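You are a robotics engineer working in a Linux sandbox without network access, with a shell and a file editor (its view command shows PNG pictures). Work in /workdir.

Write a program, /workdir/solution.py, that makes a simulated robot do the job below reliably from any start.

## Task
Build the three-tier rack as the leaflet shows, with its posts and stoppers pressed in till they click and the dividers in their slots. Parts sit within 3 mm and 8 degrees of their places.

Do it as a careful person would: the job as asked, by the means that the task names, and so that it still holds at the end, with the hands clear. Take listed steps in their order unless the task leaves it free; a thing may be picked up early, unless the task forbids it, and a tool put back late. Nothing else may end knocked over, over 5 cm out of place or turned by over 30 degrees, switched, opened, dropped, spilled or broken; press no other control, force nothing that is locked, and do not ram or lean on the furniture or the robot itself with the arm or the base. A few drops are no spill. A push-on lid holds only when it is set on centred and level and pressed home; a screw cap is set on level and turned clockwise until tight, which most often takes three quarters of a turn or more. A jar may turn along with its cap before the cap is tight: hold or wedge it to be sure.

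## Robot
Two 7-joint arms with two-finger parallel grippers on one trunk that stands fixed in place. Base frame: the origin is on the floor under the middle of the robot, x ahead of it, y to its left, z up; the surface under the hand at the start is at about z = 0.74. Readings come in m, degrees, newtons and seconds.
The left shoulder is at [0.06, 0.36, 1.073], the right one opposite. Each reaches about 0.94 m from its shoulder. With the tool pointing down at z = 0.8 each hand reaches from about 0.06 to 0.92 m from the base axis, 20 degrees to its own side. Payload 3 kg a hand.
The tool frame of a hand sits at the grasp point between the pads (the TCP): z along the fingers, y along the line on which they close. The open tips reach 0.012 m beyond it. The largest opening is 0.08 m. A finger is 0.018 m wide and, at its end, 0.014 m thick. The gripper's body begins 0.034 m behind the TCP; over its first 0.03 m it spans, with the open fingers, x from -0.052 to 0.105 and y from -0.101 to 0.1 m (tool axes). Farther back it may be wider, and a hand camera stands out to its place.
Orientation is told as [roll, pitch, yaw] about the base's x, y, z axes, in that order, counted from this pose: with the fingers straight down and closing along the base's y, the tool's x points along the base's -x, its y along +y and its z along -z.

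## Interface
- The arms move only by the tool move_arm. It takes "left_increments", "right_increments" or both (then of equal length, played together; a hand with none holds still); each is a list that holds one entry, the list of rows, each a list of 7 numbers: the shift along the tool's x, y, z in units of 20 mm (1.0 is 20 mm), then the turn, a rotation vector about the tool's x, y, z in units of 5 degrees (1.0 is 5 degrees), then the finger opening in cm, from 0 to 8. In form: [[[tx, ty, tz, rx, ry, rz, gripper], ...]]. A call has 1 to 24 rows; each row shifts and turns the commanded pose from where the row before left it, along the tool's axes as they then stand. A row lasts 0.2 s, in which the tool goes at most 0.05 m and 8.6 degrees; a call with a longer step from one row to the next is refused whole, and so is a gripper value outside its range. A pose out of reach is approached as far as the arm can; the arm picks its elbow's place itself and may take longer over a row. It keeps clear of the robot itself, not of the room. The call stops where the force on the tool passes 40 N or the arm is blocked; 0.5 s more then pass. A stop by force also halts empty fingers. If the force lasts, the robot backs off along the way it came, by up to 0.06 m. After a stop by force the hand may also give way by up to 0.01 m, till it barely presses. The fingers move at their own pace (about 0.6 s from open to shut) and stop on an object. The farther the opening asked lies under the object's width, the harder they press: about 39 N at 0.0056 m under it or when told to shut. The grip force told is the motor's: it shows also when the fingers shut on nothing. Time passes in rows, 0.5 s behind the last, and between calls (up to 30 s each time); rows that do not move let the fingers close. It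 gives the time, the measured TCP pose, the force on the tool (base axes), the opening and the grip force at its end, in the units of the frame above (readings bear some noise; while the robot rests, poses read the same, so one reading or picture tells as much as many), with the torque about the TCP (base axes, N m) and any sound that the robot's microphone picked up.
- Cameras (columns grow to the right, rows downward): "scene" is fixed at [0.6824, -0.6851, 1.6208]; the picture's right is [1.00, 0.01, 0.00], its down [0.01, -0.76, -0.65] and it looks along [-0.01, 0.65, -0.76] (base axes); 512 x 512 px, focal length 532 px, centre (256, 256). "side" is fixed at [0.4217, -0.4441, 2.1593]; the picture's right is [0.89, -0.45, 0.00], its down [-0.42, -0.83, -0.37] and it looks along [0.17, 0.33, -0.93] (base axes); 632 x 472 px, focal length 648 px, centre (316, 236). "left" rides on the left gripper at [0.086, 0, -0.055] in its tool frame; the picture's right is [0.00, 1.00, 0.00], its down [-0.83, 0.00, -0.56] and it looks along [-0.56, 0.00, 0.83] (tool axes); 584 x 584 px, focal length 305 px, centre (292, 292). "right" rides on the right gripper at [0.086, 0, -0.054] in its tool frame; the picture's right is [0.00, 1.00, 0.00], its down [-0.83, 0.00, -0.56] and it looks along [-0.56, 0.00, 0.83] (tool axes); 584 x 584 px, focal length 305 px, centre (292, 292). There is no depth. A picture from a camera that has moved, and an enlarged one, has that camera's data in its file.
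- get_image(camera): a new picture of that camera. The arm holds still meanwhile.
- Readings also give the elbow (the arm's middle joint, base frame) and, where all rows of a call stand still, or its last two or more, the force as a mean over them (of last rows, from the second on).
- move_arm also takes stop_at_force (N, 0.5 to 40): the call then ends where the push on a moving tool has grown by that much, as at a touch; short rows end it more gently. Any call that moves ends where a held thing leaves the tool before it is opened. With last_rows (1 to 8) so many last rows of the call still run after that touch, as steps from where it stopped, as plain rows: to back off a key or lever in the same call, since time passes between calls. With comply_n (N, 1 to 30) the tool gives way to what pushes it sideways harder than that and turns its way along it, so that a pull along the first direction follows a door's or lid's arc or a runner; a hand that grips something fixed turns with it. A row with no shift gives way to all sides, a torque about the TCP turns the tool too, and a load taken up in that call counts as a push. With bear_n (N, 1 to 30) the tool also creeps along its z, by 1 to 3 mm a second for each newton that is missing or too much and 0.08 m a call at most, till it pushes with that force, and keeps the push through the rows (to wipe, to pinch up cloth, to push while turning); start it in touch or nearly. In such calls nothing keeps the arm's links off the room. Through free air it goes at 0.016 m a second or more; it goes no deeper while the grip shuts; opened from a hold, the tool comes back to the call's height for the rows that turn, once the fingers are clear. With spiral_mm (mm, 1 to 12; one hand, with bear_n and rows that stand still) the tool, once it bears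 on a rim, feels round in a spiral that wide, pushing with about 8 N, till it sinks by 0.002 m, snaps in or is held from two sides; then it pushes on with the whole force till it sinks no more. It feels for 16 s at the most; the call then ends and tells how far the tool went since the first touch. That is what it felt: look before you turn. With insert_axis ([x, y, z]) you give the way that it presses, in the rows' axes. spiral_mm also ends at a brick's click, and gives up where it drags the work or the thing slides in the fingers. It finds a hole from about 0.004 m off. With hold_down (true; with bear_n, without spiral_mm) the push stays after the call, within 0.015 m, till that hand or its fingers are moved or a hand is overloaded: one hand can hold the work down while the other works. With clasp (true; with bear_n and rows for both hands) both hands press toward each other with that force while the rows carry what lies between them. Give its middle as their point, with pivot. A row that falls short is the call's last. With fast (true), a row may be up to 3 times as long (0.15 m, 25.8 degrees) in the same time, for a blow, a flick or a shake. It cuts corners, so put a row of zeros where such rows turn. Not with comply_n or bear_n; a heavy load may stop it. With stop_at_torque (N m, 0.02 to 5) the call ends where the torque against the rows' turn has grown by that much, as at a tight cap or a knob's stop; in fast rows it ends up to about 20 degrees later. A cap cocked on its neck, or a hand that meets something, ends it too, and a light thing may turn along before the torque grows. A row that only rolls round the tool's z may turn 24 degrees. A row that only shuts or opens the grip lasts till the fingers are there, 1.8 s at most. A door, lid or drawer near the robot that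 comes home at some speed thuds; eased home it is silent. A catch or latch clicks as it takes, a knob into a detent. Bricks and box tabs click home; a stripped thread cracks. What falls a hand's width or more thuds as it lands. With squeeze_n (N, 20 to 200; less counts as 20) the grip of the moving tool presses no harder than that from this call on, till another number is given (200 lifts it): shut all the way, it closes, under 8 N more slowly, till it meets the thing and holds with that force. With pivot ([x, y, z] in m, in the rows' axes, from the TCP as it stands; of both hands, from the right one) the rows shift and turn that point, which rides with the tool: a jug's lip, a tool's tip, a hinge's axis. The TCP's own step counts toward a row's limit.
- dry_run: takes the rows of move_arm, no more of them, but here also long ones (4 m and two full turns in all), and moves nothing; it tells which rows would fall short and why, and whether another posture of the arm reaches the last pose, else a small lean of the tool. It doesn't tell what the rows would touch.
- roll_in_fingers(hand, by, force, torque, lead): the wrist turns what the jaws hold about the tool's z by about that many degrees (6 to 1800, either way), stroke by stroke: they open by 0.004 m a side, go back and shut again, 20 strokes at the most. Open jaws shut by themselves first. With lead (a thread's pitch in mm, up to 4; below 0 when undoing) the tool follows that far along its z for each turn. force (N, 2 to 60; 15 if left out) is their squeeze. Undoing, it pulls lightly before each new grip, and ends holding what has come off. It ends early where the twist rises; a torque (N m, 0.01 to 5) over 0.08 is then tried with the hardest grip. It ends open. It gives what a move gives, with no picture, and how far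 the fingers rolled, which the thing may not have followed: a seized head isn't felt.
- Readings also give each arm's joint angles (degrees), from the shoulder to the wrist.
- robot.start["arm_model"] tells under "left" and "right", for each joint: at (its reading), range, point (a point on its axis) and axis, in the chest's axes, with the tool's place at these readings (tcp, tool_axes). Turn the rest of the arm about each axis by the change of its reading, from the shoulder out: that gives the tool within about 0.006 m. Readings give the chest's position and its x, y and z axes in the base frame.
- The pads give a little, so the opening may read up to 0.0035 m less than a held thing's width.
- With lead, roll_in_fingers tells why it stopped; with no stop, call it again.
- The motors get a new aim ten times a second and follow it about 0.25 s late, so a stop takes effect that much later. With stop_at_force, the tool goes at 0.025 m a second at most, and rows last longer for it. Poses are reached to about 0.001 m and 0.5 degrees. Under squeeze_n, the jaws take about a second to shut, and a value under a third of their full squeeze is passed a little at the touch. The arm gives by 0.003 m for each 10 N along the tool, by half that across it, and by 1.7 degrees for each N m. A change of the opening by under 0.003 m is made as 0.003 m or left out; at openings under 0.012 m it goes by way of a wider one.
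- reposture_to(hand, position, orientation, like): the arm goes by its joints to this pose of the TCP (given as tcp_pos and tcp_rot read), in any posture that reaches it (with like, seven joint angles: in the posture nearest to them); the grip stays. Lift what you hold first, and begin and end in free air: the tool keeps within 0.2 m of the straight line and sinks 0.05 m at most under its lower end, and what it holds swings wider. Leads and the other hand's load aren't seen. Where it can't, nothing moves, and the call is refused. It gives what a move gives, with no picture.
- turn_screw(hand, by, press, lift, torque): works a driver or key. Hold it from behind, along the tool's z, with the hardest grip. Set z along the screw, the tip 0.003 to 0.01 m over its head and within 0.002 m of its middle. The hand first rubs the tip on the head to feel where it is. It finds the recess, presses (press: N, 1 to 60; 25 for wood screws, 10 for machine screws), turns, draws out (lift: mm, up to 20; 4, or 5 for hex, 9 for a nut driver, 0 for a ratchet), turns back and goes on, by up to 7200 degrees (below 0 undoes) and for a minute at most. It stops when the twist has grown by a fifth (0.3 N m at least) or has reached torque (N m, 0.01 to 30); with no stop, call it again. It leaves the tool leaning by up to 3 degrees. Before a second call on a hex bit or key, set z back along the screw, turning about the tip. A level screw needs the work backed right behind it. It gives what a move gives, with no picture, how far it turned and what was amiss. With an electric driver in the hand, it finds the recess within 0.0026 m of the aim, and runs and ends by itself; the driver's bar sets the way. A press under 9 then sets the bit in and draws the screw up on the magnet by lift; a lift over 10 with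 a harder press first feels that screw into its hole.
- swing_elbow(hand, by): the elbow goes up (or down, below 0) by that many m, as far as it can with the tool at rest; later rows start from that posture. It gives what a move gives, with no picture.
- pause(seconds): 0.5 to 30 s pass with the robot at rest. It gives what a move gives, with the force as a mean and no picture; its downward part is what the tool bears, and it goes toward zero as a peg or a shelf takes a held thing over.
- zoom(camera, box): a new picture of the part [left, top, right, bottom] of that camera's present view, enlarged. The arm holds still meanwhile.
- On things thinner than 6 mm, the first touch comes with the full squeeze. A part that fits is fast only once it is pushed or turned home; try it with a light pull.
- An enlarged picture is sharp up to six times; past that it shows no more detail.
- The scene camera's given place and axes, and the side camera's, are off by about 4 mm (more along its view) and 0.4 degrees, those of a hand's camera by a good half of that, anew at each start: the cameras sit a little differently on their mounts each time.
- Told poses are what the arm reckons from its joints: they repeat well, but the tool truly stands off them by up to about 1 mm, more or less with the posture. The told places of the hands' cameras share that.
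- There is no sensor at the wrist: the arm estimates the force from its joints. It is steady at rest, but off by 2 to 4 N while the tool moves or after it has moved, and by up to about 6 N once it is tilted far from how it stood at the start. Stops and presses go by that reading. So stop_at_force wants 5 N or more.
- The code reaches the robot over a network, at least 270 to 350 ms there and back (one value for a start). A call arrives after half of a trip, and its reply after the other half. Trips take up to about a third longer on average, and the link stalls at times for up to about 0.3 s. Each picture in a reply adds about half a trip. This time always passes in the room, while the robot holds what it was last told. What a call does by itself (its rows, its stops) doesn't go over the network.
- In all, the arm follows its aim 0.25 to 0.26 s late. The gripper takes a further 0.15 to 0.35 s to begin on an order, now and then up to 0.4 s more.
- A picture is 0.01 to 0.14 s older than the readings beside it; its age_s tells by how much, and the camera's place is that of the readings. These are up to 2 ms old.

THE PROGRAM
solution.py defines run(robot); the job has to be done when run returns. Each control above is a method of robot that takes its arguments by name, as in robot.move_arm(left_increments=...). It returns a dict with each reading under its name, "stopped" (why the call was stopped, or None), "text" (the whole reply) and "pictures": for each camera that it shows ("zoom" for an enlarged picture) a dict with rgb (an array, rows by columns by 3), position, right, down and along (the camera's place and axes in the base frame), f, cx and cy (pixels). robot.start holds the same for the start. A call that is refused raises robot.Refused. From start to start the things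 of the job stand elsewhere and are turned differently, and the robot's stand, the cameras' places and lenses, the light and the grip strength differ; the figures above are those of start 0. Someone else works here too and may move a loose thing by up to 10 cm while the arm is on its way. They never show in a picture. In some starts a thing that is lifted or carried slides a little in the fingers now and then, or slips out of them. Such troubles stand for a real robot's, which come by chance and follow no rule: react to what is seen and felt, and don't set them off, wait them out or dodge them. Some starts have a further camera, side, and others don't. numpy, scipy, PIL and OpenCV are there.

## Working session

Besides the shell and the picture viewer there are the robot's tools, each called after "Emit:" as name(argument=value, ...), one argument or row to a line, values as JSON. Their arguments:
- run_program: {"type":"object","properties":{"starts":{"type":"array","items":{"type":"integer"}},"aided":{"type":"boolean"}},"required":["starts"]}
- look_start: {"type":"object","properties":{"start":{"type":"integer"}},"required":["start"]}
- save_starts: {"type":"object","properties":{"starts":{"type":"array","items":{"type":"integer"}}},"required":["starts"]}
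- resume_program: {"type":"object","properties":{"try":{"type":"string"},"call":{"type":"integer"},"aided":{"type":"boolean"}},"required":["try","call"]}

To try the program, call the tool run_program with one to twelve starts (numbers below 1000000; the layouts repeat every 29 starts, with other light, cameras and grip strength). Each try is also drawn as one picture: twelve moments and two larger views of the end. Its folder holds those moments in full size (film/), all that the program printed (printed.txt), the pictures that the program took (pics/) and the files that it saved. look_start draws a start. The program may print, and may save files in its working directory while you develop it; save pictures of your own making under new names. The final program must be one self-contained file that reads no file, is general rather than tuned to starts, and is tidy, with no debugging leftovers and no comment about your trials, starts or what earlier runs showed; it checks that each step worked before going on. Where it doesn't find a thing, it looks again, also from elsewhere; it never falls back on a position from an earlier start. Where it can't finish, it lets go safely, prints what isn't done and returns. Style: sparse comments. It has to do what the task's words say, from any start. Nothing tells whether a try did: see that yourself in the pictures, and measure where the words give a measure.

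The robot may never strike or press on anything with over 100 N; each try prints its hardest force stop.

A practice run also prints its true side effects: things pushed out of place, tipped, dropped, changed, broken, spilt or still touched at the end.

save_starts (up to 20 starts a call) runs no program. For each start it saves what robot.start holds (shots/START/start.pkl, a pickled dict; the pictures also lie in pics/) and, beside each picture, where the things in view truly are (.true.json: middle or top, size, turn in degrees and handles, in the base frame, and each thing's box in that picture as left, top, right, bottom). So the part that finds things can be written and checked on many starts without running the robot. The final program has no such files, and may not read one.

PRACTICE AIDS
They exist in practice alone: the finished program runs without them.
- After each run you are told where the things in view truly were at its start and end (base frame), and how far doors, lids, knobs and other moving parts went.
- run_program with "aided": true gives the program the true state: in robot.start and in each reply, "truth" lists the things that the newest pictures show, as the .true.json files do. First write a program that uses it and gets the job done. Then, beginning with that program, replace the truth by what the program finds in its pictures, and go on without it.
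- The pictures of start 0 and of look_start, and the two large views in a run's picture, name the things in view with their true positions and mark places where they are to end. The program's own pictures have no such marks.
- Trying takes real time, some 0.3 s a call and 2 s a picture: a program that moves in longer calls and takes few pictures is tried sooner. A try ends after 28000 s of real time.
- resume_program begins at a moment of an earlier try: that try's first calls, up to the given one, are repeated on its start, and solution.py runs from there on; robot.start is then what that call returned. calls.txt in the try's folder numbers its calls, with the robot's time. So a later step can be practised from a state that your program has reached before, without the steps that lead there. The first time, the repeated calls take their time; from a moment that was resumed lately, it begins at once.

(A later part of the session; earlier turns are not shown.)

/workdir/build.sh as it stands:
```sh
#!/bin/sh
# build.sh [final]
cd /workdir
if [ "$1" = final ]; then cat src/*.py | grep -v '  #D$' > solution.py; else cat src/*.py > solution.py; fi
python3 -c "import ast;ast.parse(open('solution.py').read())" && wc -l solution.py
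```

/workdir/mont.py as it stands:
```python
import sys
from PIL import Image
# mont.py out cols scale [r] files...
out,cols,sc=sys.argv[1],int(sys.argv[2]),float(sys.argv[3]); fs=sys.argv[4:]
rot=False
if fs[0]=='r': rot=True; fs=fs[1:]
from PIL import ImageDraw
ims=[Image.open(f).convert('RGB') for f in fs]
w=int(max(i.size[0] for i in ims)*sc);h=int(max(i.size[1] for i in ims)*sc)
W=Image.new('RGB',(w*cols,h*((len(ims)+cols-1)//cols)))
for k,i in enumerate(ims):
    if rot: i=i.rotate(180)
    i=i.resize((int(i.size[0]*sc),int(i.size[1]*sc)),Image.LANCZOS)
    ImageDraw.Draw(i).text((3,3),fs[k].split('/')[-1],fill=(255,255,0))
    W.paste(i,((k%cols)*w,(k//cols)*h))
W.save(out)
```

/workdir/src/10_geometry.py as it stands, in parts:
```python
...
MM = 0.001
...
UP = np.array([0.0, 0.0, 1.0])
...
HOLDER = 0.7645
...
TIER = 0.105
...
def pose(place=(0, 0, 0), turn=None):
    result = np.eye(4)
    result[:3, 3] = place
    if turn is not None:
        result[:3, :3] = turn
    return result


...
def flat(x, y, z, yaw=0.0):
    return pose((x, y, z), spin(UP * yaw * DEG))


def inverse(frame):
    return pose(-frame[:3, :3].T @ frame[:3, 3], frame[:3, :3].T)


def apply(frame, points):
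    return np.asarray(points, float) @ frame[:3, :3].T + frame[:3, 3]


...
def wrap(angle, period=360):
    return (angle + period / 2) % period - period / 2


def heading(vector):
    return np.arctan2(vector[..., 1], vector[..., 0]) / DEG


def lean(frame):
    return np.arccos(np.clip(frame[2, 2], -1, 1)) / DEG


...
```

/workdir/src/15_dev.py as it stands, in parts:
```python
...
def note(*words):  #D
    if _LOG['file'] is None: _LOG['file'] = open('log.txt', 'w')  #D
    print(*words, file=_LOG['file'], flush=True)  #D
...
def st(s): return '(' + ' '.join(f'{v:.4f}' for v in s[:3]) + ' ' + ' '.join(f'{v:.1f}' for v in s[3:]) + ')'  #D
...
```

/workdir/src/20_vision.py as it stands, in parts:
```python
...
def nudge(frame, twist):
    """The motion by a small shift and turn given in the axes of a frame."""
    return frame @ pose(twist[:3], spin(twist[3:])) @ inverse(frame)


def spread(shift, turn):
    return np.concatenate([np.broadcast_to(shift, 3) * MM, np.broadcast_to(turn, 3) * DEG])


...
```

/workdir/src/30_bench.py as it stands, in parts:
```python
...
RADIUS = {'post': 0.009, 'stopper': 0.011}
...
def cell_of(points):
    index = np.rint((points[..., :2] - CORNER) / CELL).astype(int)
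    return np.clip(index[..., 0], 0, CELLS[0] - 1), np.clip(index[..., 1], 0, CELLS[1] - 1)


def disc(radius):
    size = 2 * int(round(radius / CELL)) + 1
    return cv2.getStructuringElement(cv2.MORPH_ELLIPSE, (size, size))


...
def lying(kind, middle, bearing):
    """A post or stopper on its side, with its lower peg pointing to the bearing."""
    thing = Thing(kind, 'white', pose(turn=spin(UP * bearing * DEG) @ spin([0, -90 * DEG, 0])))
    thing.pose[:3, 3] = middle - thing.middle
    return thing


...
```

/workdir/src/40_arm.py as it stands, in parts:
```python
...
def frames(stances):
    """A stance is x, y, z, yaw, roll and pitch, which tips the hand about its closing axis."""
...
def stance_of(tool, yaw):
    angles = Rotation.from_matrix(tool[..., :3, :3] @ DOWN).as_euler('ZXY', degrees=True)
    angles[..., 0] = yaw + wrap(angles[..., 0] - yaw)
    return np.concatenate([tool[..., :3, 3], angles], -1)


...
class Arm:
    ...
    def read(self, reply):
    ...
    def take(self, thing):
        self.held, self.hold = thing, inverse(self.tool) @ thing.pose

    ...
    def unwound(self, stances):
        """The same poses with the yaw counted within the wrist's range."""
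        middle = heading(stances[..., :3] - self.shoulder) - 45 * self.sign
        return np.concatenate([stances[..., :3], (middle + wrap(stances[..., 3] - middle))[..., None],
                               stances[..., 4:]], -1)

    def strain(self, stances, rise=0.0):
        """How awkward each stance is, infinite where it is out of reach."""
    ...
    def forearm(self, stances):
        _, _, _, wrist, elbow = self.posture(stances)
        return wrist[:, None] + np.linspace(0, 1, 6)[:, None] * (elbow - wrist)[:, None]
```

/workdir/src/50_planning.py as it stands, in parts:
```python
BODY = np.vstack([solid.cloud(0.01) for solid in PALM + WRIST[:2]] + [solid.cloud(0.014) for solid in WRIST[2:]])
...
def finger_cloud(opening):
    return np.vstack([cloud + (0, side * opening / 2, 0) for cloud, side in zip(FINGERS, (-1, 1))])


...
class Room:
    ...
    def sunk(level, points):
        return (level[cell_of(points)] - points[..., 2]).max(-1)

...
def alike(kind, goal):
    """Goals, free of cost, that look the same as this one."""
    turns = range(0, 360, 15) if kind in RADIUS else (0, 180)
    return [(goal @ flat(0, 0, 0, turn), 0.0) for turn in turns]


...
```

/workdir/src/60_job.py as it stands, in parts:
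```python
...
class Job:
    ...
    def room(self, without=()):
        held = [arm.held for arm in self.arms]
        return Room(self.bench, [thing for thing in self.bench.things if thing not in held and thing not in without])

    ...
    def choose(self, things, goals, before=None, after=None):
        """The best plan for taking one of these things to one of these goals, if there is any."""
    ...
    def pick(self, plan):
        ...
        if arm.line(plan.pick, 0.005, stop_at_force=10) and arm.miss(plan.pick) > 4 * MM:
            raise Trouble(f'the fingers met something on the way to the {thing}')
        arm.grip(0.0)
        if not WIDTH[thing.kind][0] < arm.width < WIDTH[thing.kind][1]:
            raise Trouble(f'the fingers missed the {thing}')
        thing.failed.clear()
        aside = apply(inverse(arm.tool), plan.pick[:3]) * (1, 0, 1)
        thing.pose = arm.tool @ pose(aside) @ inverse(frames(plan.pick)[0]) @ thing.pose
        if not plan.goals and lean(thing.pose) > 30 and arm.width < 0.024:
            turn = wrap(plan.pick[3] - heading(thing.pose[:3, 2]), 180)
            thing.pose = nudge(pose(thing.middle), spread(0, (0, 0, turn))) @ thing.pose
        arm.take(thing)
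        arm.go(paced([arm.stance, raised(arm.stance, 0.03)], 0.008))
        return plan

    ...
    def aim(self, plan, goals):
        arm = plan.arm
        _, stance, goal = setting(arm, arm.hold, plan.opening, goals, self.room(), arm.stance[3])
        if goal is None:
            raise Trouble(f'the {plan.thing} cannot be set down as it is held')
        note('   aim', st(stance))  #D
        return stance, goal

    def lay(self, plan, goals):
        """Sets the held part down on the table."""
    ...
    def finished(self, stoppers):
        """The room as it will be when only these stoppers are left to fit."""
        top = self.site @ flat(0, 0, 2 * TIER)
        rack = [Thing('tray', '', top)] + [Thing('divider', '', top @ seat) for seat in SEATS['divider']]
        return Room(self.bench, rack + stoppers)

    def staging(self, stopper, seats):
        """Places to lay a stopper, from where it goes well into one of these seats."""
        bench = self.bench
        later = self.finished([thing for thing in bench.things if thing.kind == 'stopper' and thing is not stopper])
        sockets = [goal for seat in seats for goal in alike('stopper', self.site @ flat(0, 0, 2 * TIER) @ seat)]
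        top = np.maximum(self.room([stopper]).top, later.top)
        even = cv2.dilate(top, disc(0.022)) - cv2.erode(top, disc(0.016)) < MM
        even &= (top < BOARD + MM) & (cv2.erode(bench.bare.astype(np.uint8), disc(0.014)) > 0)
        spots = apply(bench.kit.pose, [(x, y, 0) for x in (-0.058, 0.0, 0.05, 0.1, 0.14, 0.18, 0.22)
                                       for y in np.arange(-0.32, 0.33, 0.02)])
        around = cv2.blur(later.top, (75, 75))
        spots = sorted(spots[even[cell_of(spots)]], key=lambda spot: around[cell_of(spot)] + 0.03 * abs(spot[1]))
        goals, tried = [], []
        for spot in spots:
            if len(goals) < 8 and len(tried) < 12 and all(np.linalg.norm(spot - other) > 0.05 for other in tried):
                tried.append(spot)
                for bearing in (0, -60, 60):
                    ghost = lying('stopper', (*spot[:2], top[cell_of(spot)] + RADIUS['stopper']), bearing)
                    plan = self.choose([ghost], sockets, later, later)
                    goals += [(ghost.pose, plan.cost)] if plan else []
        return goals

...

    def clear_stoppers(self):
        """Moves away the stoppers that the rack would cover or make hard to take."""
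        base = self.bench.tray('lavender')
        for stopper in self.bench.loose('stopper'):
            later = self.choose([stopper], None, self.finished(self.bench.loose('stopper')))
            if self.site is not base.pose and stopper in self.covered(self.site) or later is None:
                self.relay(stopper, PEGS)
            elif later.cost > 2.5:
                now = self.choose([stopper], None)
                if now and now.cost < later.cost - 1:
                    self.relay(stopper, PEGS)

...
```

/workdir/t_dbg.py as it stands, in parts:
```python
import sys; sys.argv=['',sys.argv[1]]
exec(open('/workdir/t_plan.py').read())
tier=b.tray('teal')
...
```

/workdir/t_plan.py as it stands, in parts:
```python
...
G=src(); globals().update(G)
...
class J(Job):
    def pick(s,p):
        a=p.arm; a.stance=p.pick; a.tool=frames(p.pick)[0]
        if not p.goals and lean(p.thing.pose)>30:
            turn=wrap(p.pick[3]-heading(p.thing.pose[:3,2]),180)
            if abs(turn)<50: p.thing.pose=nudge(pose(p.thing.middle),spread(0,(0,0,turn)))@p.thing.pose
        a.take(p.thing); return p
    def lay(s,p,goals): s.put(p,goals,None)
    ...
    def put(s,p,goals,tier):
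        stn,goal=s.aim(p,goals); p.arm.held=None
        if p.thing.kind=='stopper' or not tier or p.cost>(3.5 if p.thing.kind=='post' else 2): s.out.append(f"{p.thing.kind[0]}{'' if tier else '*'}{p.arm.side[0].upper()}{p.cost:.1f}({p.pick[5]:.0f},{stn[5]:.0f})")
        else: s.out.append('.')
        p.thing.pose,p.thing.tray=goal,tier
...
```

```bash
cd /workdir && cat > t_dbg2.py <<'EOF'
import sys; sys.argv=['',sys.argv[1]]
src_=open('/workdir/t_plan.py').read().replace("stn,goal=s.aim(p,goals)","G['P']=p; G['GO']=goals; stn,goal=s.aim(p,goals)")
exec(src_)
p,goals=G['P'],G['GO']; a=p.arm; print(a.side,st(p.pick),p.opening,p.thing.middle,heading(-p.thing.pose[:3,2])); room=j.room()
for g,c in goals[:9]:
    s=a.unwound(stance_of(g@inverse(a.hold),0.)); T=frames(s)[0]
    print(st(s),a.strain(s,.06),room.sunk(room.tight,apply(T,finger_cloud(p.opening))),room.sunk(room.snug,apply(T,BODY)),room.sunk(room.broad,a.forearm(s)[0]))
EOF
for n in 21 22 ; do python3 t_dbg2.py $n; done
```

```text
Trying again: the white stopper cannot be set down as it is held.
21 2s FAIL
left (0.7339 0.1108 0.7717 -95.8 0.0 35.0) 0.044029837656380716 [0.7284 0.1163 0.7611] -5.781475956057933
(0.6373 0.0053 0.7616 -90.0 0.1 35.0) [0.6179] 0.017818611485758806 -0.006281663506002899 -0.22897700326611337
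(0.6373 0.0653 0.7616 -90.0 0.1 35.0) [0.3055] 0.008394668630994029 -0.013524906283182148 -0.22882770987435752
(0.6373 -0.0547 0.7616 -90.0 0.1 35.0) [inf] 0.017818611485758806 -0.013524906283182148 -0.2282714428641648
(0.6373 -0.1147 0.7616 -90.0 0.1 35.0) [inf] 0.017818611485758806 -0.011954420008721156 -0.2285699103125225
(0.6373 0.1253 0.7616 -90.0 0.1 35.0) [0.3058] 0.020609700397686836 -0.006049449699570109 -0.2284094283592062
(0.6373 -0.1747 0.7616 -90.0 0.1 35.0) [inf] 0.0023330181605359934 -0.004965253314150653 -0.22987145875417947
(0.6373 0.1853 0.7616 -90.0 0.1 35.0) [0.3062] 0.04877647517414685 0.06474610719150664 -0.22780432681141205
(0.6373 -0.2347 0.7616 -90.0 0.1 35.0) [inf] 0.04299210105951823 -0.004965253314150653 -0.23101167490736907
Trying again: the white stopper cannot be set down as it is held.
22 3s FAIL
right (0.9174 -0.2041 0.7577 167.4 0.0 45.0) 0.04603354117058535 [ 0.9234 -0.2002  0.7522] -117.56704401628885
(0.5363 0.0063 0.7581 -74.3 17.4 40.3) [0.4504] 0.006658606833515157 -9.538505018225063e-05 -0.2055032584652211
(0.5362 -0.0537 0.7581 -74.3 17.4 40.3) [0.4431] 0.011206288734797898 0.008860205430787915 -0.20929905645605296
(0.5363 0.0663 0.7581 -74.3 17.4 40.3) [0.4601] 0.05178648185246337 0.05531671247627734 -0.20053118476633314
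(0.5891 -0.0156 0.7671 225.7 17.4 40.3) [3.7238] 0.006658606833515157 -0.009303536857665495 -0.1856985043830517
(0.5952 -0.0083 0.7671 -14.3 17.4 40.3) [0.4413] 0.015382463481753317 0.04066820703480101 -0.17360070675866013
(0.5363 0.1263 0.7581 -74.3 17.4 40.3) [0.4732] 0.03779466296485823 0.058289587709832835 -0.19394917280989343
(0.5362 -0.2137 0.7581 -74.3 17.4 40.3) [0.4316] 0.011206288734797898 -0.0003035335198053879 -0.2156708648733644
(0.5361 -0.2737 0.7581 -74.3 17.4 40.3) [0.4296] 0.006658606833515157 0.026934038006461658 -0.21705630599070946
```

```bash
cd /workdir && python3 - <<'EOF'
p='/workdir/src/60_job.py'; s=open(p).read()
a=s.index('    def staging(self'); b=s.index('    def clear_stoppers(self')
s=s[:a]+'''    def spots(self, thing, later):
        """Level places where a small part may lie from now on, the roomiest first."""
        top = np.maximum(self.room([thing]).top, later.top)
        even = cv2.dilate(top, disc(0.022)) - cv2.erode(top, disc(0.014)) < MM
        even &= (top < HOLDER + MM) & (cv2.erode(self.bench.bare.astype(np.uint8), disc(0.014)) > 0)
        grid = itertools.product(np.arange(-0.06, 0.23, 0.01), np.arange(-0.33, 0.34, 0.01), [0])
        spots = apply(self.bench.kit.pose, list(grid))
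        spots[:, 2] = top[cell_of(spots)]
        spots = spots[even[cell_of(spots)]]
        around = sum(cv2.blur(top, (size, size)) for size in (31, 91))[cell_of(spots)] - 2 * spots[:, 2]
        chosen = []
        for spot in spots[np.argsort(around + 0.08 * np.abs(spots[:, 1]) + 0.1 * spots[:, 0])]:
            if all(np.linalg.norm(spot - other) > 0.045 for other in chosen):
                chosen.append(spot)
        return [spot + UP * (RADIUS[thing.kind] + MM) for spot in chosen]

    def relay(self, stopper, seats, below=np.inf):
        """Lays a stopper where it goes better into one of these seats, if that can be done."""
        plan = self.choose([stopper], None)
        if plan is None:
            return False
        later = self.finished([thing for thing in self.bench.things if thing.kind == 'stopper' and thing is not stopper])
        sockets = [goal for seat in seats for goal in alike('stopper', self.site @ flat(0, 0, 2 * TIER) @ seat)]
        spots, goals = self.spots(stopper, later), []
        for spot, bearing in itertools.product(spots[:10], (0, -60, 60)):
            ghost = lying('stopper', spot, bearing)
            onward = self.choose([ghost], sockets, later, later) if len(goals) < 12 else None
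            goals += [(ghost.pose, onward.cost)] if onward and onward.cost < below else []
        note('relay', stopper.middle, round(plan.cost, 1), [round(float(c), 1) for _, c in goals])  #D
        if not goals:
            return False
        goals += [(lying('stopper', spot, bearing).pose, 7 + 0.05 * k + abs(bearing) / 90)
                  for k, spot in enumerate(spots) for bearing in range(-180, 180, 30)]
        self.lay(self.pick(plan), goals)
        return True

'''+s[b:]
s=s.replace('''        if not plan.goals and lean(thing.pose) > 30 and arm.width < 0.024:
            turn = wrap(plan.pick[3] - heading(thing.pose[:3, 2]), 180)
            thing.pose = nudge(pose(thing.middle), spread(0, (0, 0, turn))) @ thing.pose
''','''        if not plan.goals and lean(thing.pose) > 30:
            bearing = heading(-thing.pose[:3, 2])
            bearing += wrap(plan.pick[3] - bearing, 180) * (arm.width < 0.024)
            thing.pose = lying(thing.kind, thing.middle, bearing).pose
''')
open(p,'w').write(s)
p='/workdir/t_plan.py'; s=open(p).read()
a=s.index("            turn=wrap("); b=s.index("        a.take(p.thing)")
s=s[:a]+'''            be=heading(-p.thing.pose[:3,2]); turn=wrap(p.pick[3]-be,180)
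            p.thing.pose=lying('stopper',p.thing.middle,be+turn*(abs(turn)<50)).pose
'''+s[b:]
open(p,'w').write(s)
EOF
export OMP_NUM_THREADS=1 OPENBLAS_NUM_THREADS=1; (timeout 560 python3 t_plan.py 23 4 13 17 > /tmp/a.txt 2>&1 & timeout 560 python3 t_plan.py 19 21 22 28 > /tmp/b.txt 2>&1; wait); cat /tmp/a.txt /tmp/b.txt
```

```text
23 31s s*R0.6(0,0) . . . . . . . . . . . . . . sL2.6(45,-47) sR2.2(45,-45) sL3.4(0,90) s*L2.7(-35,-35) sL2.4(45,-45)
Trying again: no stopper can be brought to its place.
4 36s . . . . . . . . . . . . . . s*L1.4(35,35) sR2.4(24,-66) s*R1.8(35,35) sL2.9(45,-45) s*L2.4(-35,-35) sR1.9(45,-45) FAIL
13 30s t*R0.1(0,-0) . . . . . . . . . . . . . dR2.7(-12,-12) sR1.5(35,-40) sR2.7(-24,66) s*R1.8(0,0) sR2.2(24,-66) s*R2.1(-24,-24) sL1.7(45,-45)
Trying again: no stopper can be brought to its place.
17 34s . . . . . . . . . . . . . . s*R0.5(0,0) sL3.2(-12,78) s*R1.7(12,12) sR3.1(0,90) FAIL
19 57s . . . . . . . . . . . . . . s*R0.5(0,0) sL2.7(45,-45) s*L1.0(0,0) sR1.8(45,-45) s*R1.5(0,0) sL1.8(45,-45) s*L2.5(-12,-12) sR2.3(-35,55)
21 36s s*L3.3(35,35) s*R2.1(0,0) s*R2.1(-12,-12) t*R2.7(0,-0) . . . . . . . pR3.9(-35,-35) . . . tR2.0(-12,-12) . dR2.6(-12,-12) sR2.5(45,-45) sL2.6(45,-45) sR2.6(-35,55) s*L2.3(24,24) sL1.8(45,-45)
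22 44s s*R4.8(45,45) s*R4.1(-24,-24) . . . . . . tL2.3(12,12) . . . . . . . sR1.8(35,35) sR2.3(45,-45) s*L1.0(12,12) sR2.5(24,-66) s*R1.4(12,12) sR1.9(45,-45)
28 48s s*R1.1(0,0) t*L1.4(-12,-12) . . . pL3.6(45,45) . . . . . . . . dL3.5(45,45) dR3.2(-12,-12) sL2.7(45,-45) s*R1.1(-12,-12) sR2.8(12,-78) s*L2.3(0,0) sR4.3(0,90) s*L2.7(35,35) sR2.4(-24,66)
```

```bash
cd /workdir && ./build.sh
```

```text
1475 solution.py
```

Emit:
run_program(
  starts=[23,13],
)

```text
start 23: the program ran to its end; ended at 389 s after 206 calls; force stops 0; side effects: rack mid is still touched; picture: runs/009_start23/film.png
truly, at the start (base frame, m): lavender rack tray middle [0.745, -0.05, 0.769], turned -90.0 degrees; pink rack tray middle [0.783, 0.215, 0.769], turned -90.0 degrees; teal rack tray middle [0.79, -0.315, 0.769], turned -90.0 degrees; yellow divider middle [0.627, -0.24, 0.769], turned -90.0 degrees; yellow divider middle [0.627, -0.292, 0.769], turned -90.0 degrees; yellow divider middle [0.627, -0.344, 0.769], turned -90.0 degrees; yellow divider middle [0.627, -0.396, 0.769], turned -90.0 degrees; white rack post middle [0.59, 0.305, 0.796], turned 180.0 degrees; white rack post middle [0.59, 0.253, 0.796], turned 180.0 degrees; white rack post middle [0.59, 0.201, 0.796], turned 180.0 degrees; white rack post middle [0.59, 0.149, 0.796], turned 180.0 degrees; white rack post middle [0.645, 0.305, 0.796], turned 180.0 degrees; white rack post middle [0.645, 0.253, 0.796], turned 180.0 degrees; white rack post middle [0.645, 0.201, 0.796], turned 180.0 degrees; white rack post middle [0.645, 0.149, 0.796], turned 180.0 degrees; white corner stopper middle [0.562, 0.103, 0.76], turned 8.0 degrees
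truly, at the end (base frame, m): lavender rack tray middle [0.745, -0.049, 0.769], turned -90.0 degrees; pink rack tray middle [0.748, -0.049, 0.893], turned -90.0 degrees; teal rack tray middle [0.79, -0.315, 0.769], turned -90.0 degrees; yellow divider middle [0.627, -0.24, 0.769], turned -90.0 degrees; yellow divider middle [0.744, -0.08, 0.773], turned -90.0 degrees; yellow divider middle [0.745, -0.018, 0.773], turned -90.0 degrees; yellow divider middle [0.627, -0.396, 0.769], turned -90.0 degrees; white rack post middle [0.676, 0.05, 0.821], turned 177.0 degrees; white rack post middle [0.59, 0.253, 0.796], turned 180.0 degrees; white rack post middle [0.59, 0.201, 0.796], turned 180.0 degrees; white rack post middle [0.814, 0.05, 0.821], turned 136.0 degrees; white rack post middle [0.676, -0.148, 0.821], turned 178.0 degrees; white rack post middle [0.645, 0.253, 0.796], turned 180.0 degrees; white rack post middle [0.645, 0.201, 0.796], turned 180.0 degrees; white rack post middle [0.814, -0.148, 0.821], turned -177.0 degrees; white corner stopper middle [0.562, 0.1, 0.76], turned -93.0 degrees
Trying again: the pink tray or its place does not show as expected.
The rack is not finished: a part is still in the hand.

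start 13: the program ran to its end; ended at 195 s after 112 calls; force stops 0; side effects: rack divider1 is still touched; picture: runs/009_start13/film.png
truly, at the start (base frame, m): lavender rack tray middle [0.805, -0.123, 0.769], turned -92.0 degrees; pink rack tray middle [0.788, 0.148, 0.769], turned -89.0 degrees; teal rack tray middle [0.801, -0.381, 0.769], turned -89.0 degrees; yellow divider middle [0.637, -0.308, 0.769], turned -89.0 degrees; yellow divider middle [0.638, -0.36, 0.769], turned -89.0 degrees; yellow divider middle [0.638, -0.412, 0.769], turned -89.0 degrees; yellow divider middle [0.639, -0.464, 0.769], turned -89.0 degrees; white rack post middle [0.594, 0.236, 0.796], turned -179.0 degrees; white rack post middle [0.595, 0.184, 0.796], turned -179.0 degrees; white rack post middle [0.595, 0.132, 0.796], turned -179.0 degrees; white rack post middle [0.596, 0.08, 0.796], turned -179.0 degrees; white rack post middle [0.649, 0.237, 0.796], turned -179.0 degrees; white rack post middle [0.65, 0.185, 0.796], turned -179.0 degrees; white rack post middle [0.65, 0.133, 0.796], turned -179.0 degrees; white rack post middle [0.651, 0.081, 0.796], turned -179.0 degrees; white corner stopper middle [0.61, 0.041, 0.76], turned -94.0 degrees
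truly, at the end (base frame, m): lavender rack tray middle [0.709, -0.117, 0.769], turned -89.0 degrees; pink rack tray middle [0.788, 0.148, 0.769], turned -89.0 degrees; teal rack tray middle [0.801, -0.381, 0.769], turned -89.0 degrees; yellow divider middle [0.637, -0.308, 0.769], turned -89.0 degrees; yellow divider middle [0.709, -0.088, 0.828], turned -90.0 degrees; yellow divider middle [0.71, -0.148, 0.773], turned -89.0 degrees; yellow divider middle [0.639, -0.464, 0.769], turned -89.0 degrees; white rack post middle [0.594, 0.236, 0.796], turned -179.0 degrees; white rack post middle [0.595, 0.184, 0.796], turned -179.0 degrees; white rack post middle [0.595, 0.132, 0.796], turned -179.0 degrees; white rack post middle [0.596, 0.08, 0.796], turned -179.0 degrees; white rack post middle [0.649, 0.237, 0.796], turned -179.0 degrees; white rack post middle [0.65, 0.185, 0.796], turned -179.0 degrees; white rack post middle [0.65, 0.133, 0.796], turned -179.0 degrees; white rack post middle [0.651, 0.081, 0.796], turned -179.0 degrees; white corner stopper middle [0.614, 0.041, 0.76], turned -4.0 degrees
Trying again: the yellow divider does not go into its place.
The rack is not finished: a part is still in the hand.
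```

```bash
cd /workdir; ls runs/009_start23 | head -50; grep -v '^      t' runs/009_start23/log.txt | cut -c1-230
```

```text
calls.txt
film
film.png
log.txt
pics
printed.txt
solution.py
v001_pick_stopper.jpg
v002_laid_stopper.jpg
v003_pick_divider.jpg
v004_insp_divider.jpg
v005_done_divider.jpg
v006_pick_divider.jpg
v007_insp_divider.jpg
v008_insp_divider.jpg
v009_done_divider.jpg
v010_pick_post.jpg
v011_insp_post.jpg
v012_done_post.jpg
v013_pick_post.jpg
v014_insp_post.jpg
v015_insp_post.jpg
v016_done_post.jpg
v017_pick_post.jpg
v018_insp_post.jpg
v019_done_post.jpg
v020_pick_post.jpg
v021_insp_post.jpg
v022_done_post.jpg
v023_pick_tray.jpg
v024_insp_tray.jpg
v025_insp_tray.jpg
bench {'tray': 3, 'post': 8, 'divider': 4, 'stopper': 4} kit [ 0.5902 -0.0506] leaflet [ 0.9583 -0.0488] doubts 7
    lavender tray [ 0.7451 -0.0507  0.7694] lean 0 head 89.9
    pink tray [0.7834 0.2143 0.7692] lean 0 head 89.9
    teal tray [ 0.7898 -0.3159  0.7692] lean 0 head 90.0
    white stopper [ 0.6615 -0.1895  0.7601] lean 91 head -69.3
    white stopper [ 0.5939 -0.1918  0.7602] lean 88 head -100.7
    white stopper [0.5567 0.1016 0.76  ] lean 91 head 7.7
    white stopper [ 0.6231 -0.0484  0.7599] lean 90 head -8.3
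sites 0.57 0.57
relay [ 0.6615 -0.1895  0.7601] 0.6 [1.4, 1.3, 2.0, 1.4, 2.0, 1.4, 2.0, 1.6, 2.1, 1.8, 1.4, 1.4]
pick white stopper at [ 0.6615 -0.1895  0.7601] right cost 0.60 (0.6615 -0.1895 0.7627 110.7 0.0 0.0)
   confirm white stopper 0.76 moved [0.4, -0.4, 0.3] lean 110 turn 0.7
   picture v001_pick_stopper
   grip (0.6618 -0.1898 0.7630 111.3 0.0 0.0) 0.033 cost 0.65
   aim (0.5896 0.0406 0.7784 120.1 0.2 -0.0)
   confirm white stopper 0.85 moved [-0.4, -4.3, -1.1] lean 86 turn 3.0
   picture v002_laid_stopper
STEP divider lavender [ 0.7451 -0.0207  0.7534]
pick yellow divider at [ 0.6267 -0.3446  0.7687] right cost 0.55 (0.6267 -0.3446 0.7807 -0.1 0.0 0.0)
   confirm yellow divider 0.92 moved [0.8, 0.5, 0.1] lean 0 turn -0.1
   picture v003_pick_divider
   grip (0.6276 -0.3441 0.7808 -0.1 0.0 0.0) 0.020 cost 0.59
   aim (0.7453 -0.0207 0.7854 -0.1 0.0 -0.0)
   watch 164 cost 2.23 (0.7436 0.1765 0.9239 -90.0 0.0 -36.0)
   inspect [('yellow divider', 235, 0.95), ('lavender tray', 605, 0.93)] held [1.0, 0.2, -0.5, -0.1, 0.1, 0.2] tier [0.4, 0.8, -0.4, -0.0, 0.0, -0.1] drift [-0.0, -0.1, -0.4, -0.0, -0.1, 0.0]
   picture v004_insp_divider
   down to 0.4 mm, aside [0.7, 0.3]
   verify [('yellow divider', 79, 0.97), ('lavender tray', 307, 0.83)] [0.4, 0.2, -1.5, -0.1, 0.4, 0.1]
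   picture v005_done_divider
STEP divider lavender [ 0.7443 -0.0803  0.753 ]
pick yellow divider at [ 0.6268 -0.2926  0.7693] right cost 0.15 (0.6268 -0.2926 0.7813 -0.1 0.0 0.0)
   confirm yellow divider 0.94 moved [-0.3, 0.5, 0.1] lean 0 turn 0.0
   picture v006_pick_divider
   grip (0.6265 -0.2921 0.7814 -0.1 0.0 0.0) 0.020 cost 0.17
   aim (0.7441 -0.0803 0.7851 -0.1 -0.0 -0.0)
   watch 0 cost 1.89 (0.7449 0.1787 0.9233 -89.6 -0.2 -36.1)
   inspect [('yellow divider', 244, 0.98), ('lavender tray', 656, 0.82), ('yellow divider', 231, 0.72)] held [0.2, -0.2, 0.1, -0.1, -0.4, 0.3] tier [-0.4, -0.1, 0.5, 0.1, 0.1, -0.0] drift [-1.0, 0.4, -1.2, 0.0, 0.1, 0.1]
   picture v007_insp_divider
   down to 31.9 mm, aside [0.2, 0.2]
   inspect [('yellow divider', 242, 0.98), ('lavender tray', 663, 0.81), ('yellow divider', 231, 0.72)] held [0.2, 0.1, -0.4, -0.1, -0.3, -0.1] tier [-0.0, -0.1, 0.3, 0.0, 0.0, -0.1] drift [-0.7, 0.3, -1.0, -0.0, 0.0, -0.0]
   picture v008_insp_divider
   down to -0.0 mm, aside [1.9, -0.2]
   verify [('yellow divider', 81, 0.93), ('lavender tray', 355, 0.81)] [-0.5, -0.7, -0.2, 0.3, 0.2, 0.1]
   picture v009_done_divider
STEP post lavender [0.8139 0.048  0.7755]
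pick white post at [0.5905 0.1485 0.7965] left cost 1.97 (0.5905 0.1485 0.8200 -135.0 0.0 24.0)
   confirm white post 0.85 moved [-0.3, 0.0, 0.1] lean 0 turn 0.0
   picture v010_pick_post
   grip (0.5902 0.1485 0.8201 -135.0 0.0 24.0) 0.032 cost 2.38
   aim (0.8145 0.0481 0.8450 -180.2 0.1 24.0)
   watch 47 cost 2.35 (0.7623 -0.1439 0.9246 75.0 0.0 -36.0)
   inspect [('white post', 148, 0.99), ('lavender tray', 268, 0.76), ('yellow divider', 100, 0.8)] held [2.1, 0.5, -0.4, -0.2, -0.6, 0.8] tier [0.8, -3.0, 1.4, 0.1, 0.4, 0.2] drift [-2.8, 1.4, 1.9, -0.0, 0.4, 0.2]
   picture v011_insp_post
   down to 1.6 mm, aside [0.3, -0.4]
   pressed to 0.6 mm, clicked True
   verify [('white post', 109, 0.98), ('lavender tray', 98, 0.98)] [0.3, -0.4, 0.0, 0.7, 0.3, -0.1]
   picture v012_done_post
STEP post lavender [ 0.8167 -0.1488  0.7776]
pick white post at [0.6454 0.1484 0.7966] right cost 2.69 (0.6454 0.1484 0.8201 45.0 0.0 -12.0)
   confirm white post 0.92 moved [-0.7, -0.1, 0.1] lean 0 turn -0.0
   picture v013_pick_post
   grip (0.6447 0.1484 0.8202 45.0 0.0 -12.0) 0.032 cost 2.70
   aim (0.8165 -0.1486 0.8464 45.0 -0.2 -11.5)
   watch 182 cost 2.34 (0.7168 0.0213 0.9262 -60.0 0.0 -36.0)
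   inspect [('white post', 150, 0.97), ('lavender tray', 379, 0.96), ('yellow divider', 57, 0.96)] held [-0.0, 0.1, -0.6, 0.7, 0.2, 1.3] tier [1.6, 2.7, -1.5, -0.1, -0.3, -0.5] drift [1.0, -1.3, -3.7, -0.3, -0.3, -0.0]
   picture v014_insp_post
   inspect [('white post', 154, 0.95), ('lavender tray', 367, 0.96), ('yellow divider', 60, 0.97)] held [-0.2, -0.2, 0.9, 0.2, -0.1, 1.6] tier [0.1, -0.3, -0.4, -0.0, -0.2, 0.1] drift [1.2, -1.2, -3.4, -0.2, -0.3, 0.0]
   picture v015_insp_post
   down to 1.5 mm, aside [0.8, 1.1]
   pressed to -0.0 mm, clicked True
   verify [('white post', 109, 0.97), ('lavender tray', 116, 0.96)] [-0.4, 0.8, 0.1, -0.3, -0.2, -0.2]
   picture v016_done_post
STEP post lavender [0.6769 0.0511 0.7753]
pick white post at [0.5907 0.3045 0.7962] left cost 0.61 (0.5907 0.3045 0.8197 -60.0 0.0 0.0)
   confirm white post 0.91 moved [-0.4, 0.4, 0.2] lean 0 turn -0.0
   picture v017_pick_post
   grip (0.5904 0.3048 0.8199 -60.0 0.0 0.0) 0.032 cost 1.02
   aim (0.6768 0.0514 0.8446 -60.4 -0.1 0.0)
   watch 38 cost 2.80 (0.5773 -0.1210 0.9244 60.0 0.0 -36.0)
   inspect [('white post', 162, 0.88), ('lavender tray', 303, 0.96), ('yellow divider', 33, 0.82)] held [-0.4, 0.3, -0.1, 0.3, 0.5, -0.2] tier [-0.2, 0.0, -0.4, -0.1, 0.2, -0.0] drift [-0.3, -1.4, -0.3, -0.2, 0.0, 0.0]
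   picture v018_insp_post
   down to 1.6 mm, aside [0.1, -0.8]
   pressed to 0.1 mm, clicked True
   verify [('white post', 114, 0.94), ('lavender tray', 114, 0.99)] [-0.4, -1.0, 0.8, 1.5, -0.8, -0.1]
   picture v019_done_post
STEP post lavender [ 0.6754 -0.147   0.775 ]
pick white post at [0.6457 0.3044 0.7964] left cost 1.53 (0.6457 0.3043 0.8199 -60.0 0.0 -12.0)
   confirm white post 0.91 moved [-0.3, 0.2, 0.3] lean 0 turn -0.0
   picture v020_pick_post
   grip (0.6453 0.3046 0.8202 -60.0 0.0 -12.0) 0.032 cost 1.54
   aim (0.6753 -0.1466 0.8444 -60.4 -0.1 -12.2)
   watch 29 cost 2.40 (0.5347 -0.2874 0.9242 45.0 0.0 -36.0)
   inspect [('white post', 164, 0.86), ('lavender tray', 507, 0.89), ('yellow divider', 73, 0.77)] held [-0.9, -0.0, 1.4, -0.2, -0.0, -0.9] tier [-1.4, -0.2, -0.5, 0.0, -0.0, 0.6] drift [-2.5, -0.3, 1.9, 0.1, 0.2, -0.3]
   picture v021_insp_post
   down to 0.5 mm, aside [0.2, 0.2]
   pressed to -0.7 mm, clicked True
   verify [('white post', 86, 0.9), ('lavender tray', 238, 0.95)] [-0.3, -0.0, 0.6, -0.0, -0.0, -0.0]
   picture v022_done_post
STEP tray lavender [ 0.7454 -0.0498  0.8525]
pick pink tray at [0.7834 0.2143 0.7692] left cost 1.37 (0.7835 0.3058 0.7791 -0.1 0.0 -12.0)
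   confirm pink tray 0.95 moved [-0.2, 0.6, -0.2] lean 0 turn -0.0
   picture v023_pick_tray
   grip (0.7833 0.3064 0.7789 -0.1 0.0 -12.0) 0.022 cost 1.39
   aim (0.7444 0.0417 0.8823 0.2 -0.1 -11.9)
   watch 55 cost 1.99 (0.7452 -0.1922 0.9791 90.0 0.0 -36.0)
   inspect [('pink tray', 504, 0.7), ('lavender tray', 401, 0.38), ('yellow divider', 120, 0.1)] held [-0.3, 0.2, 0.0, -0.6, 0.6, 0.2] tier [0.5, -2.4, -0.1, -0.0, 0.1, -0.2] drift [-4.4, 2.9, -6.1, 0.5, 0.3, 0.3]
   picture v024_insp_tray
   inspect [('pink tray', 511, 0.75), ('lavender tray', 711, 0.02), ('yellow divider', 301, 0.01)] held [-0.5, 0.5, 0.7, 0.2, -0.1, -0.2] tier [-0.1, 0.4, 1.2, -0.0, -0.2, -0.1] drift [-0.9, 1.5, 1.1, 0.5, -0.0, 0.1]
   picture v025_insp_tray
TROUBLE the pink tray or its place does not show as expected
GIVEUP a part is still in the hand
```

View /workdir/runs/009_start23/film.png

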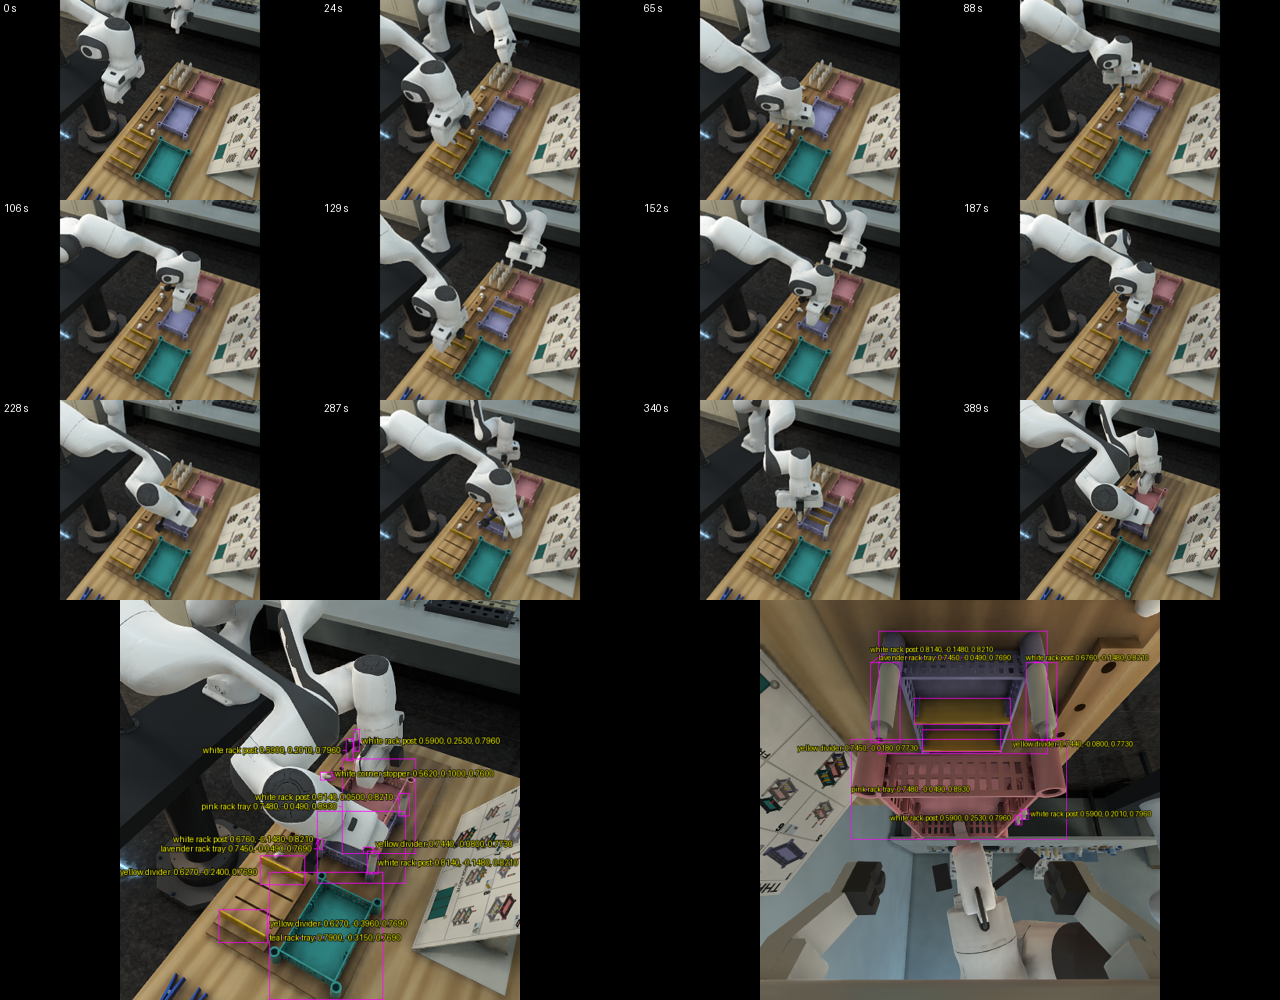

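```bash
cd /workdir/runs/009_start23 && python3 ../../mont.py /tmp/m.png 2 0.75 v007* v011* v014* v021* v024* v025*; grep -v '^      t' ../009_start13/log.txt | cut -c1-230 | tail -32;  tail -14 ../009_start13/log.txt | cut -c1-250
```

```text
   grip (0.6376 -0.4125 0.7810 0.6 0.0 0.0) 0.020 cost 0.07
   aim (0.7104 -0.1472 0.7844 0.7 0.0 0.1)
   watch 164 cost 2.23 (0.7089 0.0503 0.9234 -90.0 0.0 -36.0)
   inspect [('yellow divider', 203, 0.98), ('lavender tray', 655, 0.97)] held [-0.4, -0.0, -0.0, -0.0, 0.4, -0.2] tier [0.1, 0.5, -0.1, -0.0, 0.0, 0.0] drift [-0.5, -0.4, 0.1, 0.0, 0.0, -0.1]
   picture v004_insp_divider
   down to 32.5 mm, aside [0.1, 0.4]
   inspect [('yellow divider', 203, 0.97), ('lavender tray', 657, 0.98)] held [0.4, 0.1, 0.4, -0.0, -0.1, 0.0] tier [0.0, 0.3, -0.2, 0.0, -0.0, -0.1] drift [-0.7, -0.6, 0.3, 0.0, 0.0, -0.1]
   picture v005_insp_divider
   down to 0.4 mm, aside [0.5, -0.2]
   verify [('yellow divider', 81, 1.0), ('lavender tray', 352, 0.95)] [-0.1, -1.0, 0.1, 0.4, -0.0, 0.0]
   picture v006_done_divider
STEP divider lavender [ 0.7088 -0.0871  0.7524]
pick yellow divider at [ 0.6372 -0.3607  0.7689] right cost 0.07 (0.6372 -0.3607 0.7809 0.5 0.0 0.0)
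   confirm yellow divider 0.93 moved [-0.6, 0.2, 0.1] lean 0 turn 0.1
   picture v007_pick_divider
   grip (0.6366 -0.3605 0.7810 0.6 0.0 0.0) 0.020 cost 0.09
   aim (0.7087 -0.0871 0.7843 0.7 -0.0 0.0)
   watch 164 cost 2.24 (0.7074 0.1104 0.9231 -90.0 0.0 -36.0)
   inspect [('yellow divider', 153, 0.97), ('lavender tray', 626, 0.77), ('yellow divider', 143, 0.56)] held [-1.1, -0.2, -0.1, -0.3, 0.2, -0.3] tier [-0.4, -0.2, 1.0, 0.1, -0.2, -0.3] drift [0.5, -0.5, -0.2, -0.0, -0.0, 0.0]
   picture v008_insp_divider
   down to 31.2 mm, aside [0.5, 0.6]
   inspect [('yellow divider', 158, 1.0), ('lavender tray', 632, 0.76), ('yellow divider', 143, 0.55)] held [-0.1, -0.2, 0.0, 0.2, -0.2, 0.1] tier [-0.1, -0.1, -0.1, 0.0, -0.1, 0.1] drift [0.5, -0.4, -0.1, -0.0, -0.1, 0.0]
   picture v009_insp_divider
   down to 31.4 mm, aside [-0.6, -0.4]
   inspect [('yellow divider', 155, 0.96), ('lavender tray', 647, 0.8), ('yellow divider', 144, 0.56)] held [0.8, 0.2, -1.3, 0.0, 0.2, -0.0] tier [-0.1, 1.0, 0.1, -0.0, -0.0, 0.0] drift [-0.0, 0.8, 0.0, -0.0, -0.0, -0.0]
   picture v010_insp_divider
   down to 32.1 mm, aside [-0.3, -0.3]
   inspect [('yellow divider', 137, 0.95), ('lavender tray', 645, 0.81), ('yellow divider', 142, 0.56)] held [-0.2, 0.0, -0.8, 0.0, 0.3, 0.0] tier [-0.6, -0.2, 0.1, -0.0, -0.0, -0.0] drift [0.2, 0.9, 0.2, -0.1, -0.1, 0.0]
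   picture v011_insp_divider
   down to 33.2 mm, aside [0.2, -0.6]
TROUBLE the yellow divider does not go into its place
GIVEUP a part is still in the hand
      t183 r (0.7077 -0.0884 0.8400 0.1 0.2 -0.1) err [-0.0, -0.5, -0.1] [-0.3, -0.0, 0.0] F [0.5, 1.0, 0.3] w 0.0038 q [22, 43, 0, 90, 0, 47, 23]   
   inspect [('yellow divider', 137, 0.95), ('lavender tray', 645, 0.81), ('yellow divider', 142, 0.56)] held [-0.2, 0.0, -0.8, 0.0, 0.3, 0.0] tier [-0.6, -0.2, 0.1, -0.0, -0.0, -0.0] drift [0.2, 0.9, 0.2, -0.1, -0.1, 0.0]
   picture v011_insp_divider
      t185 r (0.7078 -0.0884 0.8252 0.6 0.6 -0.5) err [0.1, 0.1, 0.7] [0.2, 0.3, -0.0] F [0.0, 0.3, 0.1] w 0.0038 q [22, 44, 1, 90, 0, 45, 22]   
      t186 r (0.7078 -0.0882 0.8235 0.1 -0.2 -0.4) err [0.1, 0.3, -1.0] [-0.3, -0.5, 0.1] F [0.0, 0.1, 1.2] w 0.0038 q [23, 45, 0, 90, -1, 45, 23]   
      t188 r (0.7078 -0.0882 0.8255 0.6 0.6 -0.5) err [0.1, 0.3, 1.0] [0.2, 0.3, -0.0] F [0.5, 0.2, 0.3] w 0.0038 q [22, 44, 1, 90, 0, 45, 22]   
      t188 r (0.7082 -0.0893 0.8239 0.1 0.2 -0.8) err [0.5, -0.8, -0.6] [-0.3, -0.1, -0.3] F [0.1, 1.5, 1.3] w 0.0038 q [22, 44, 0, 90, 0, 45, 23]   
      t190 r (0.7079 -0.0891 0.8167 0.2 0.2 -0.5) err [0.2, -0.6, 38.2] [-0.2, -0.1, -0.0] F [0.2, 0.8, 1.9] w 0.0038 q [22, 45, 0, 90, 0, 44, 23] {'stop_at_force': 7} stopped in row 6 (right hand): the force on the tool changed by as much as was ask
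   down to 33.2 mm, aside [0.2, -0.6]
      t192 r (0.7073 -0.0886 0.8398 0.2 0.2 -0.6) err [-0.4, -0.1, 0.3] [-0.2, -0.1, -0.1] F [-0.2, 0.6, 0.6] w 0.0038 q [22, 43, 0, 90, 0, 46, 23]   
TROUBLE the yellow divider does not go into its place
      t193 l (0.7075 0.1110 0.9244 -89.8 0.0 -35.9) err [0.0, 0.0, 0.1] [0.0, 0.0, 0.0] F [-0.8, -1.3, 1.8] w 0.08 q [-13, 37, 33, 101, 24, 41, -95]   
      t195 l (0.7074 0.1106 0.9646 -89.8 0.0 -35.9) err [-0.1, -0.4, 0.2] [0.0, 0.0, 0.0] F [-0.1, 0.3, -1.0] w 0.08 q [-14, 33, 34, 100, 25, 45, -93]   
GIVEUP a part is still in the hand
```

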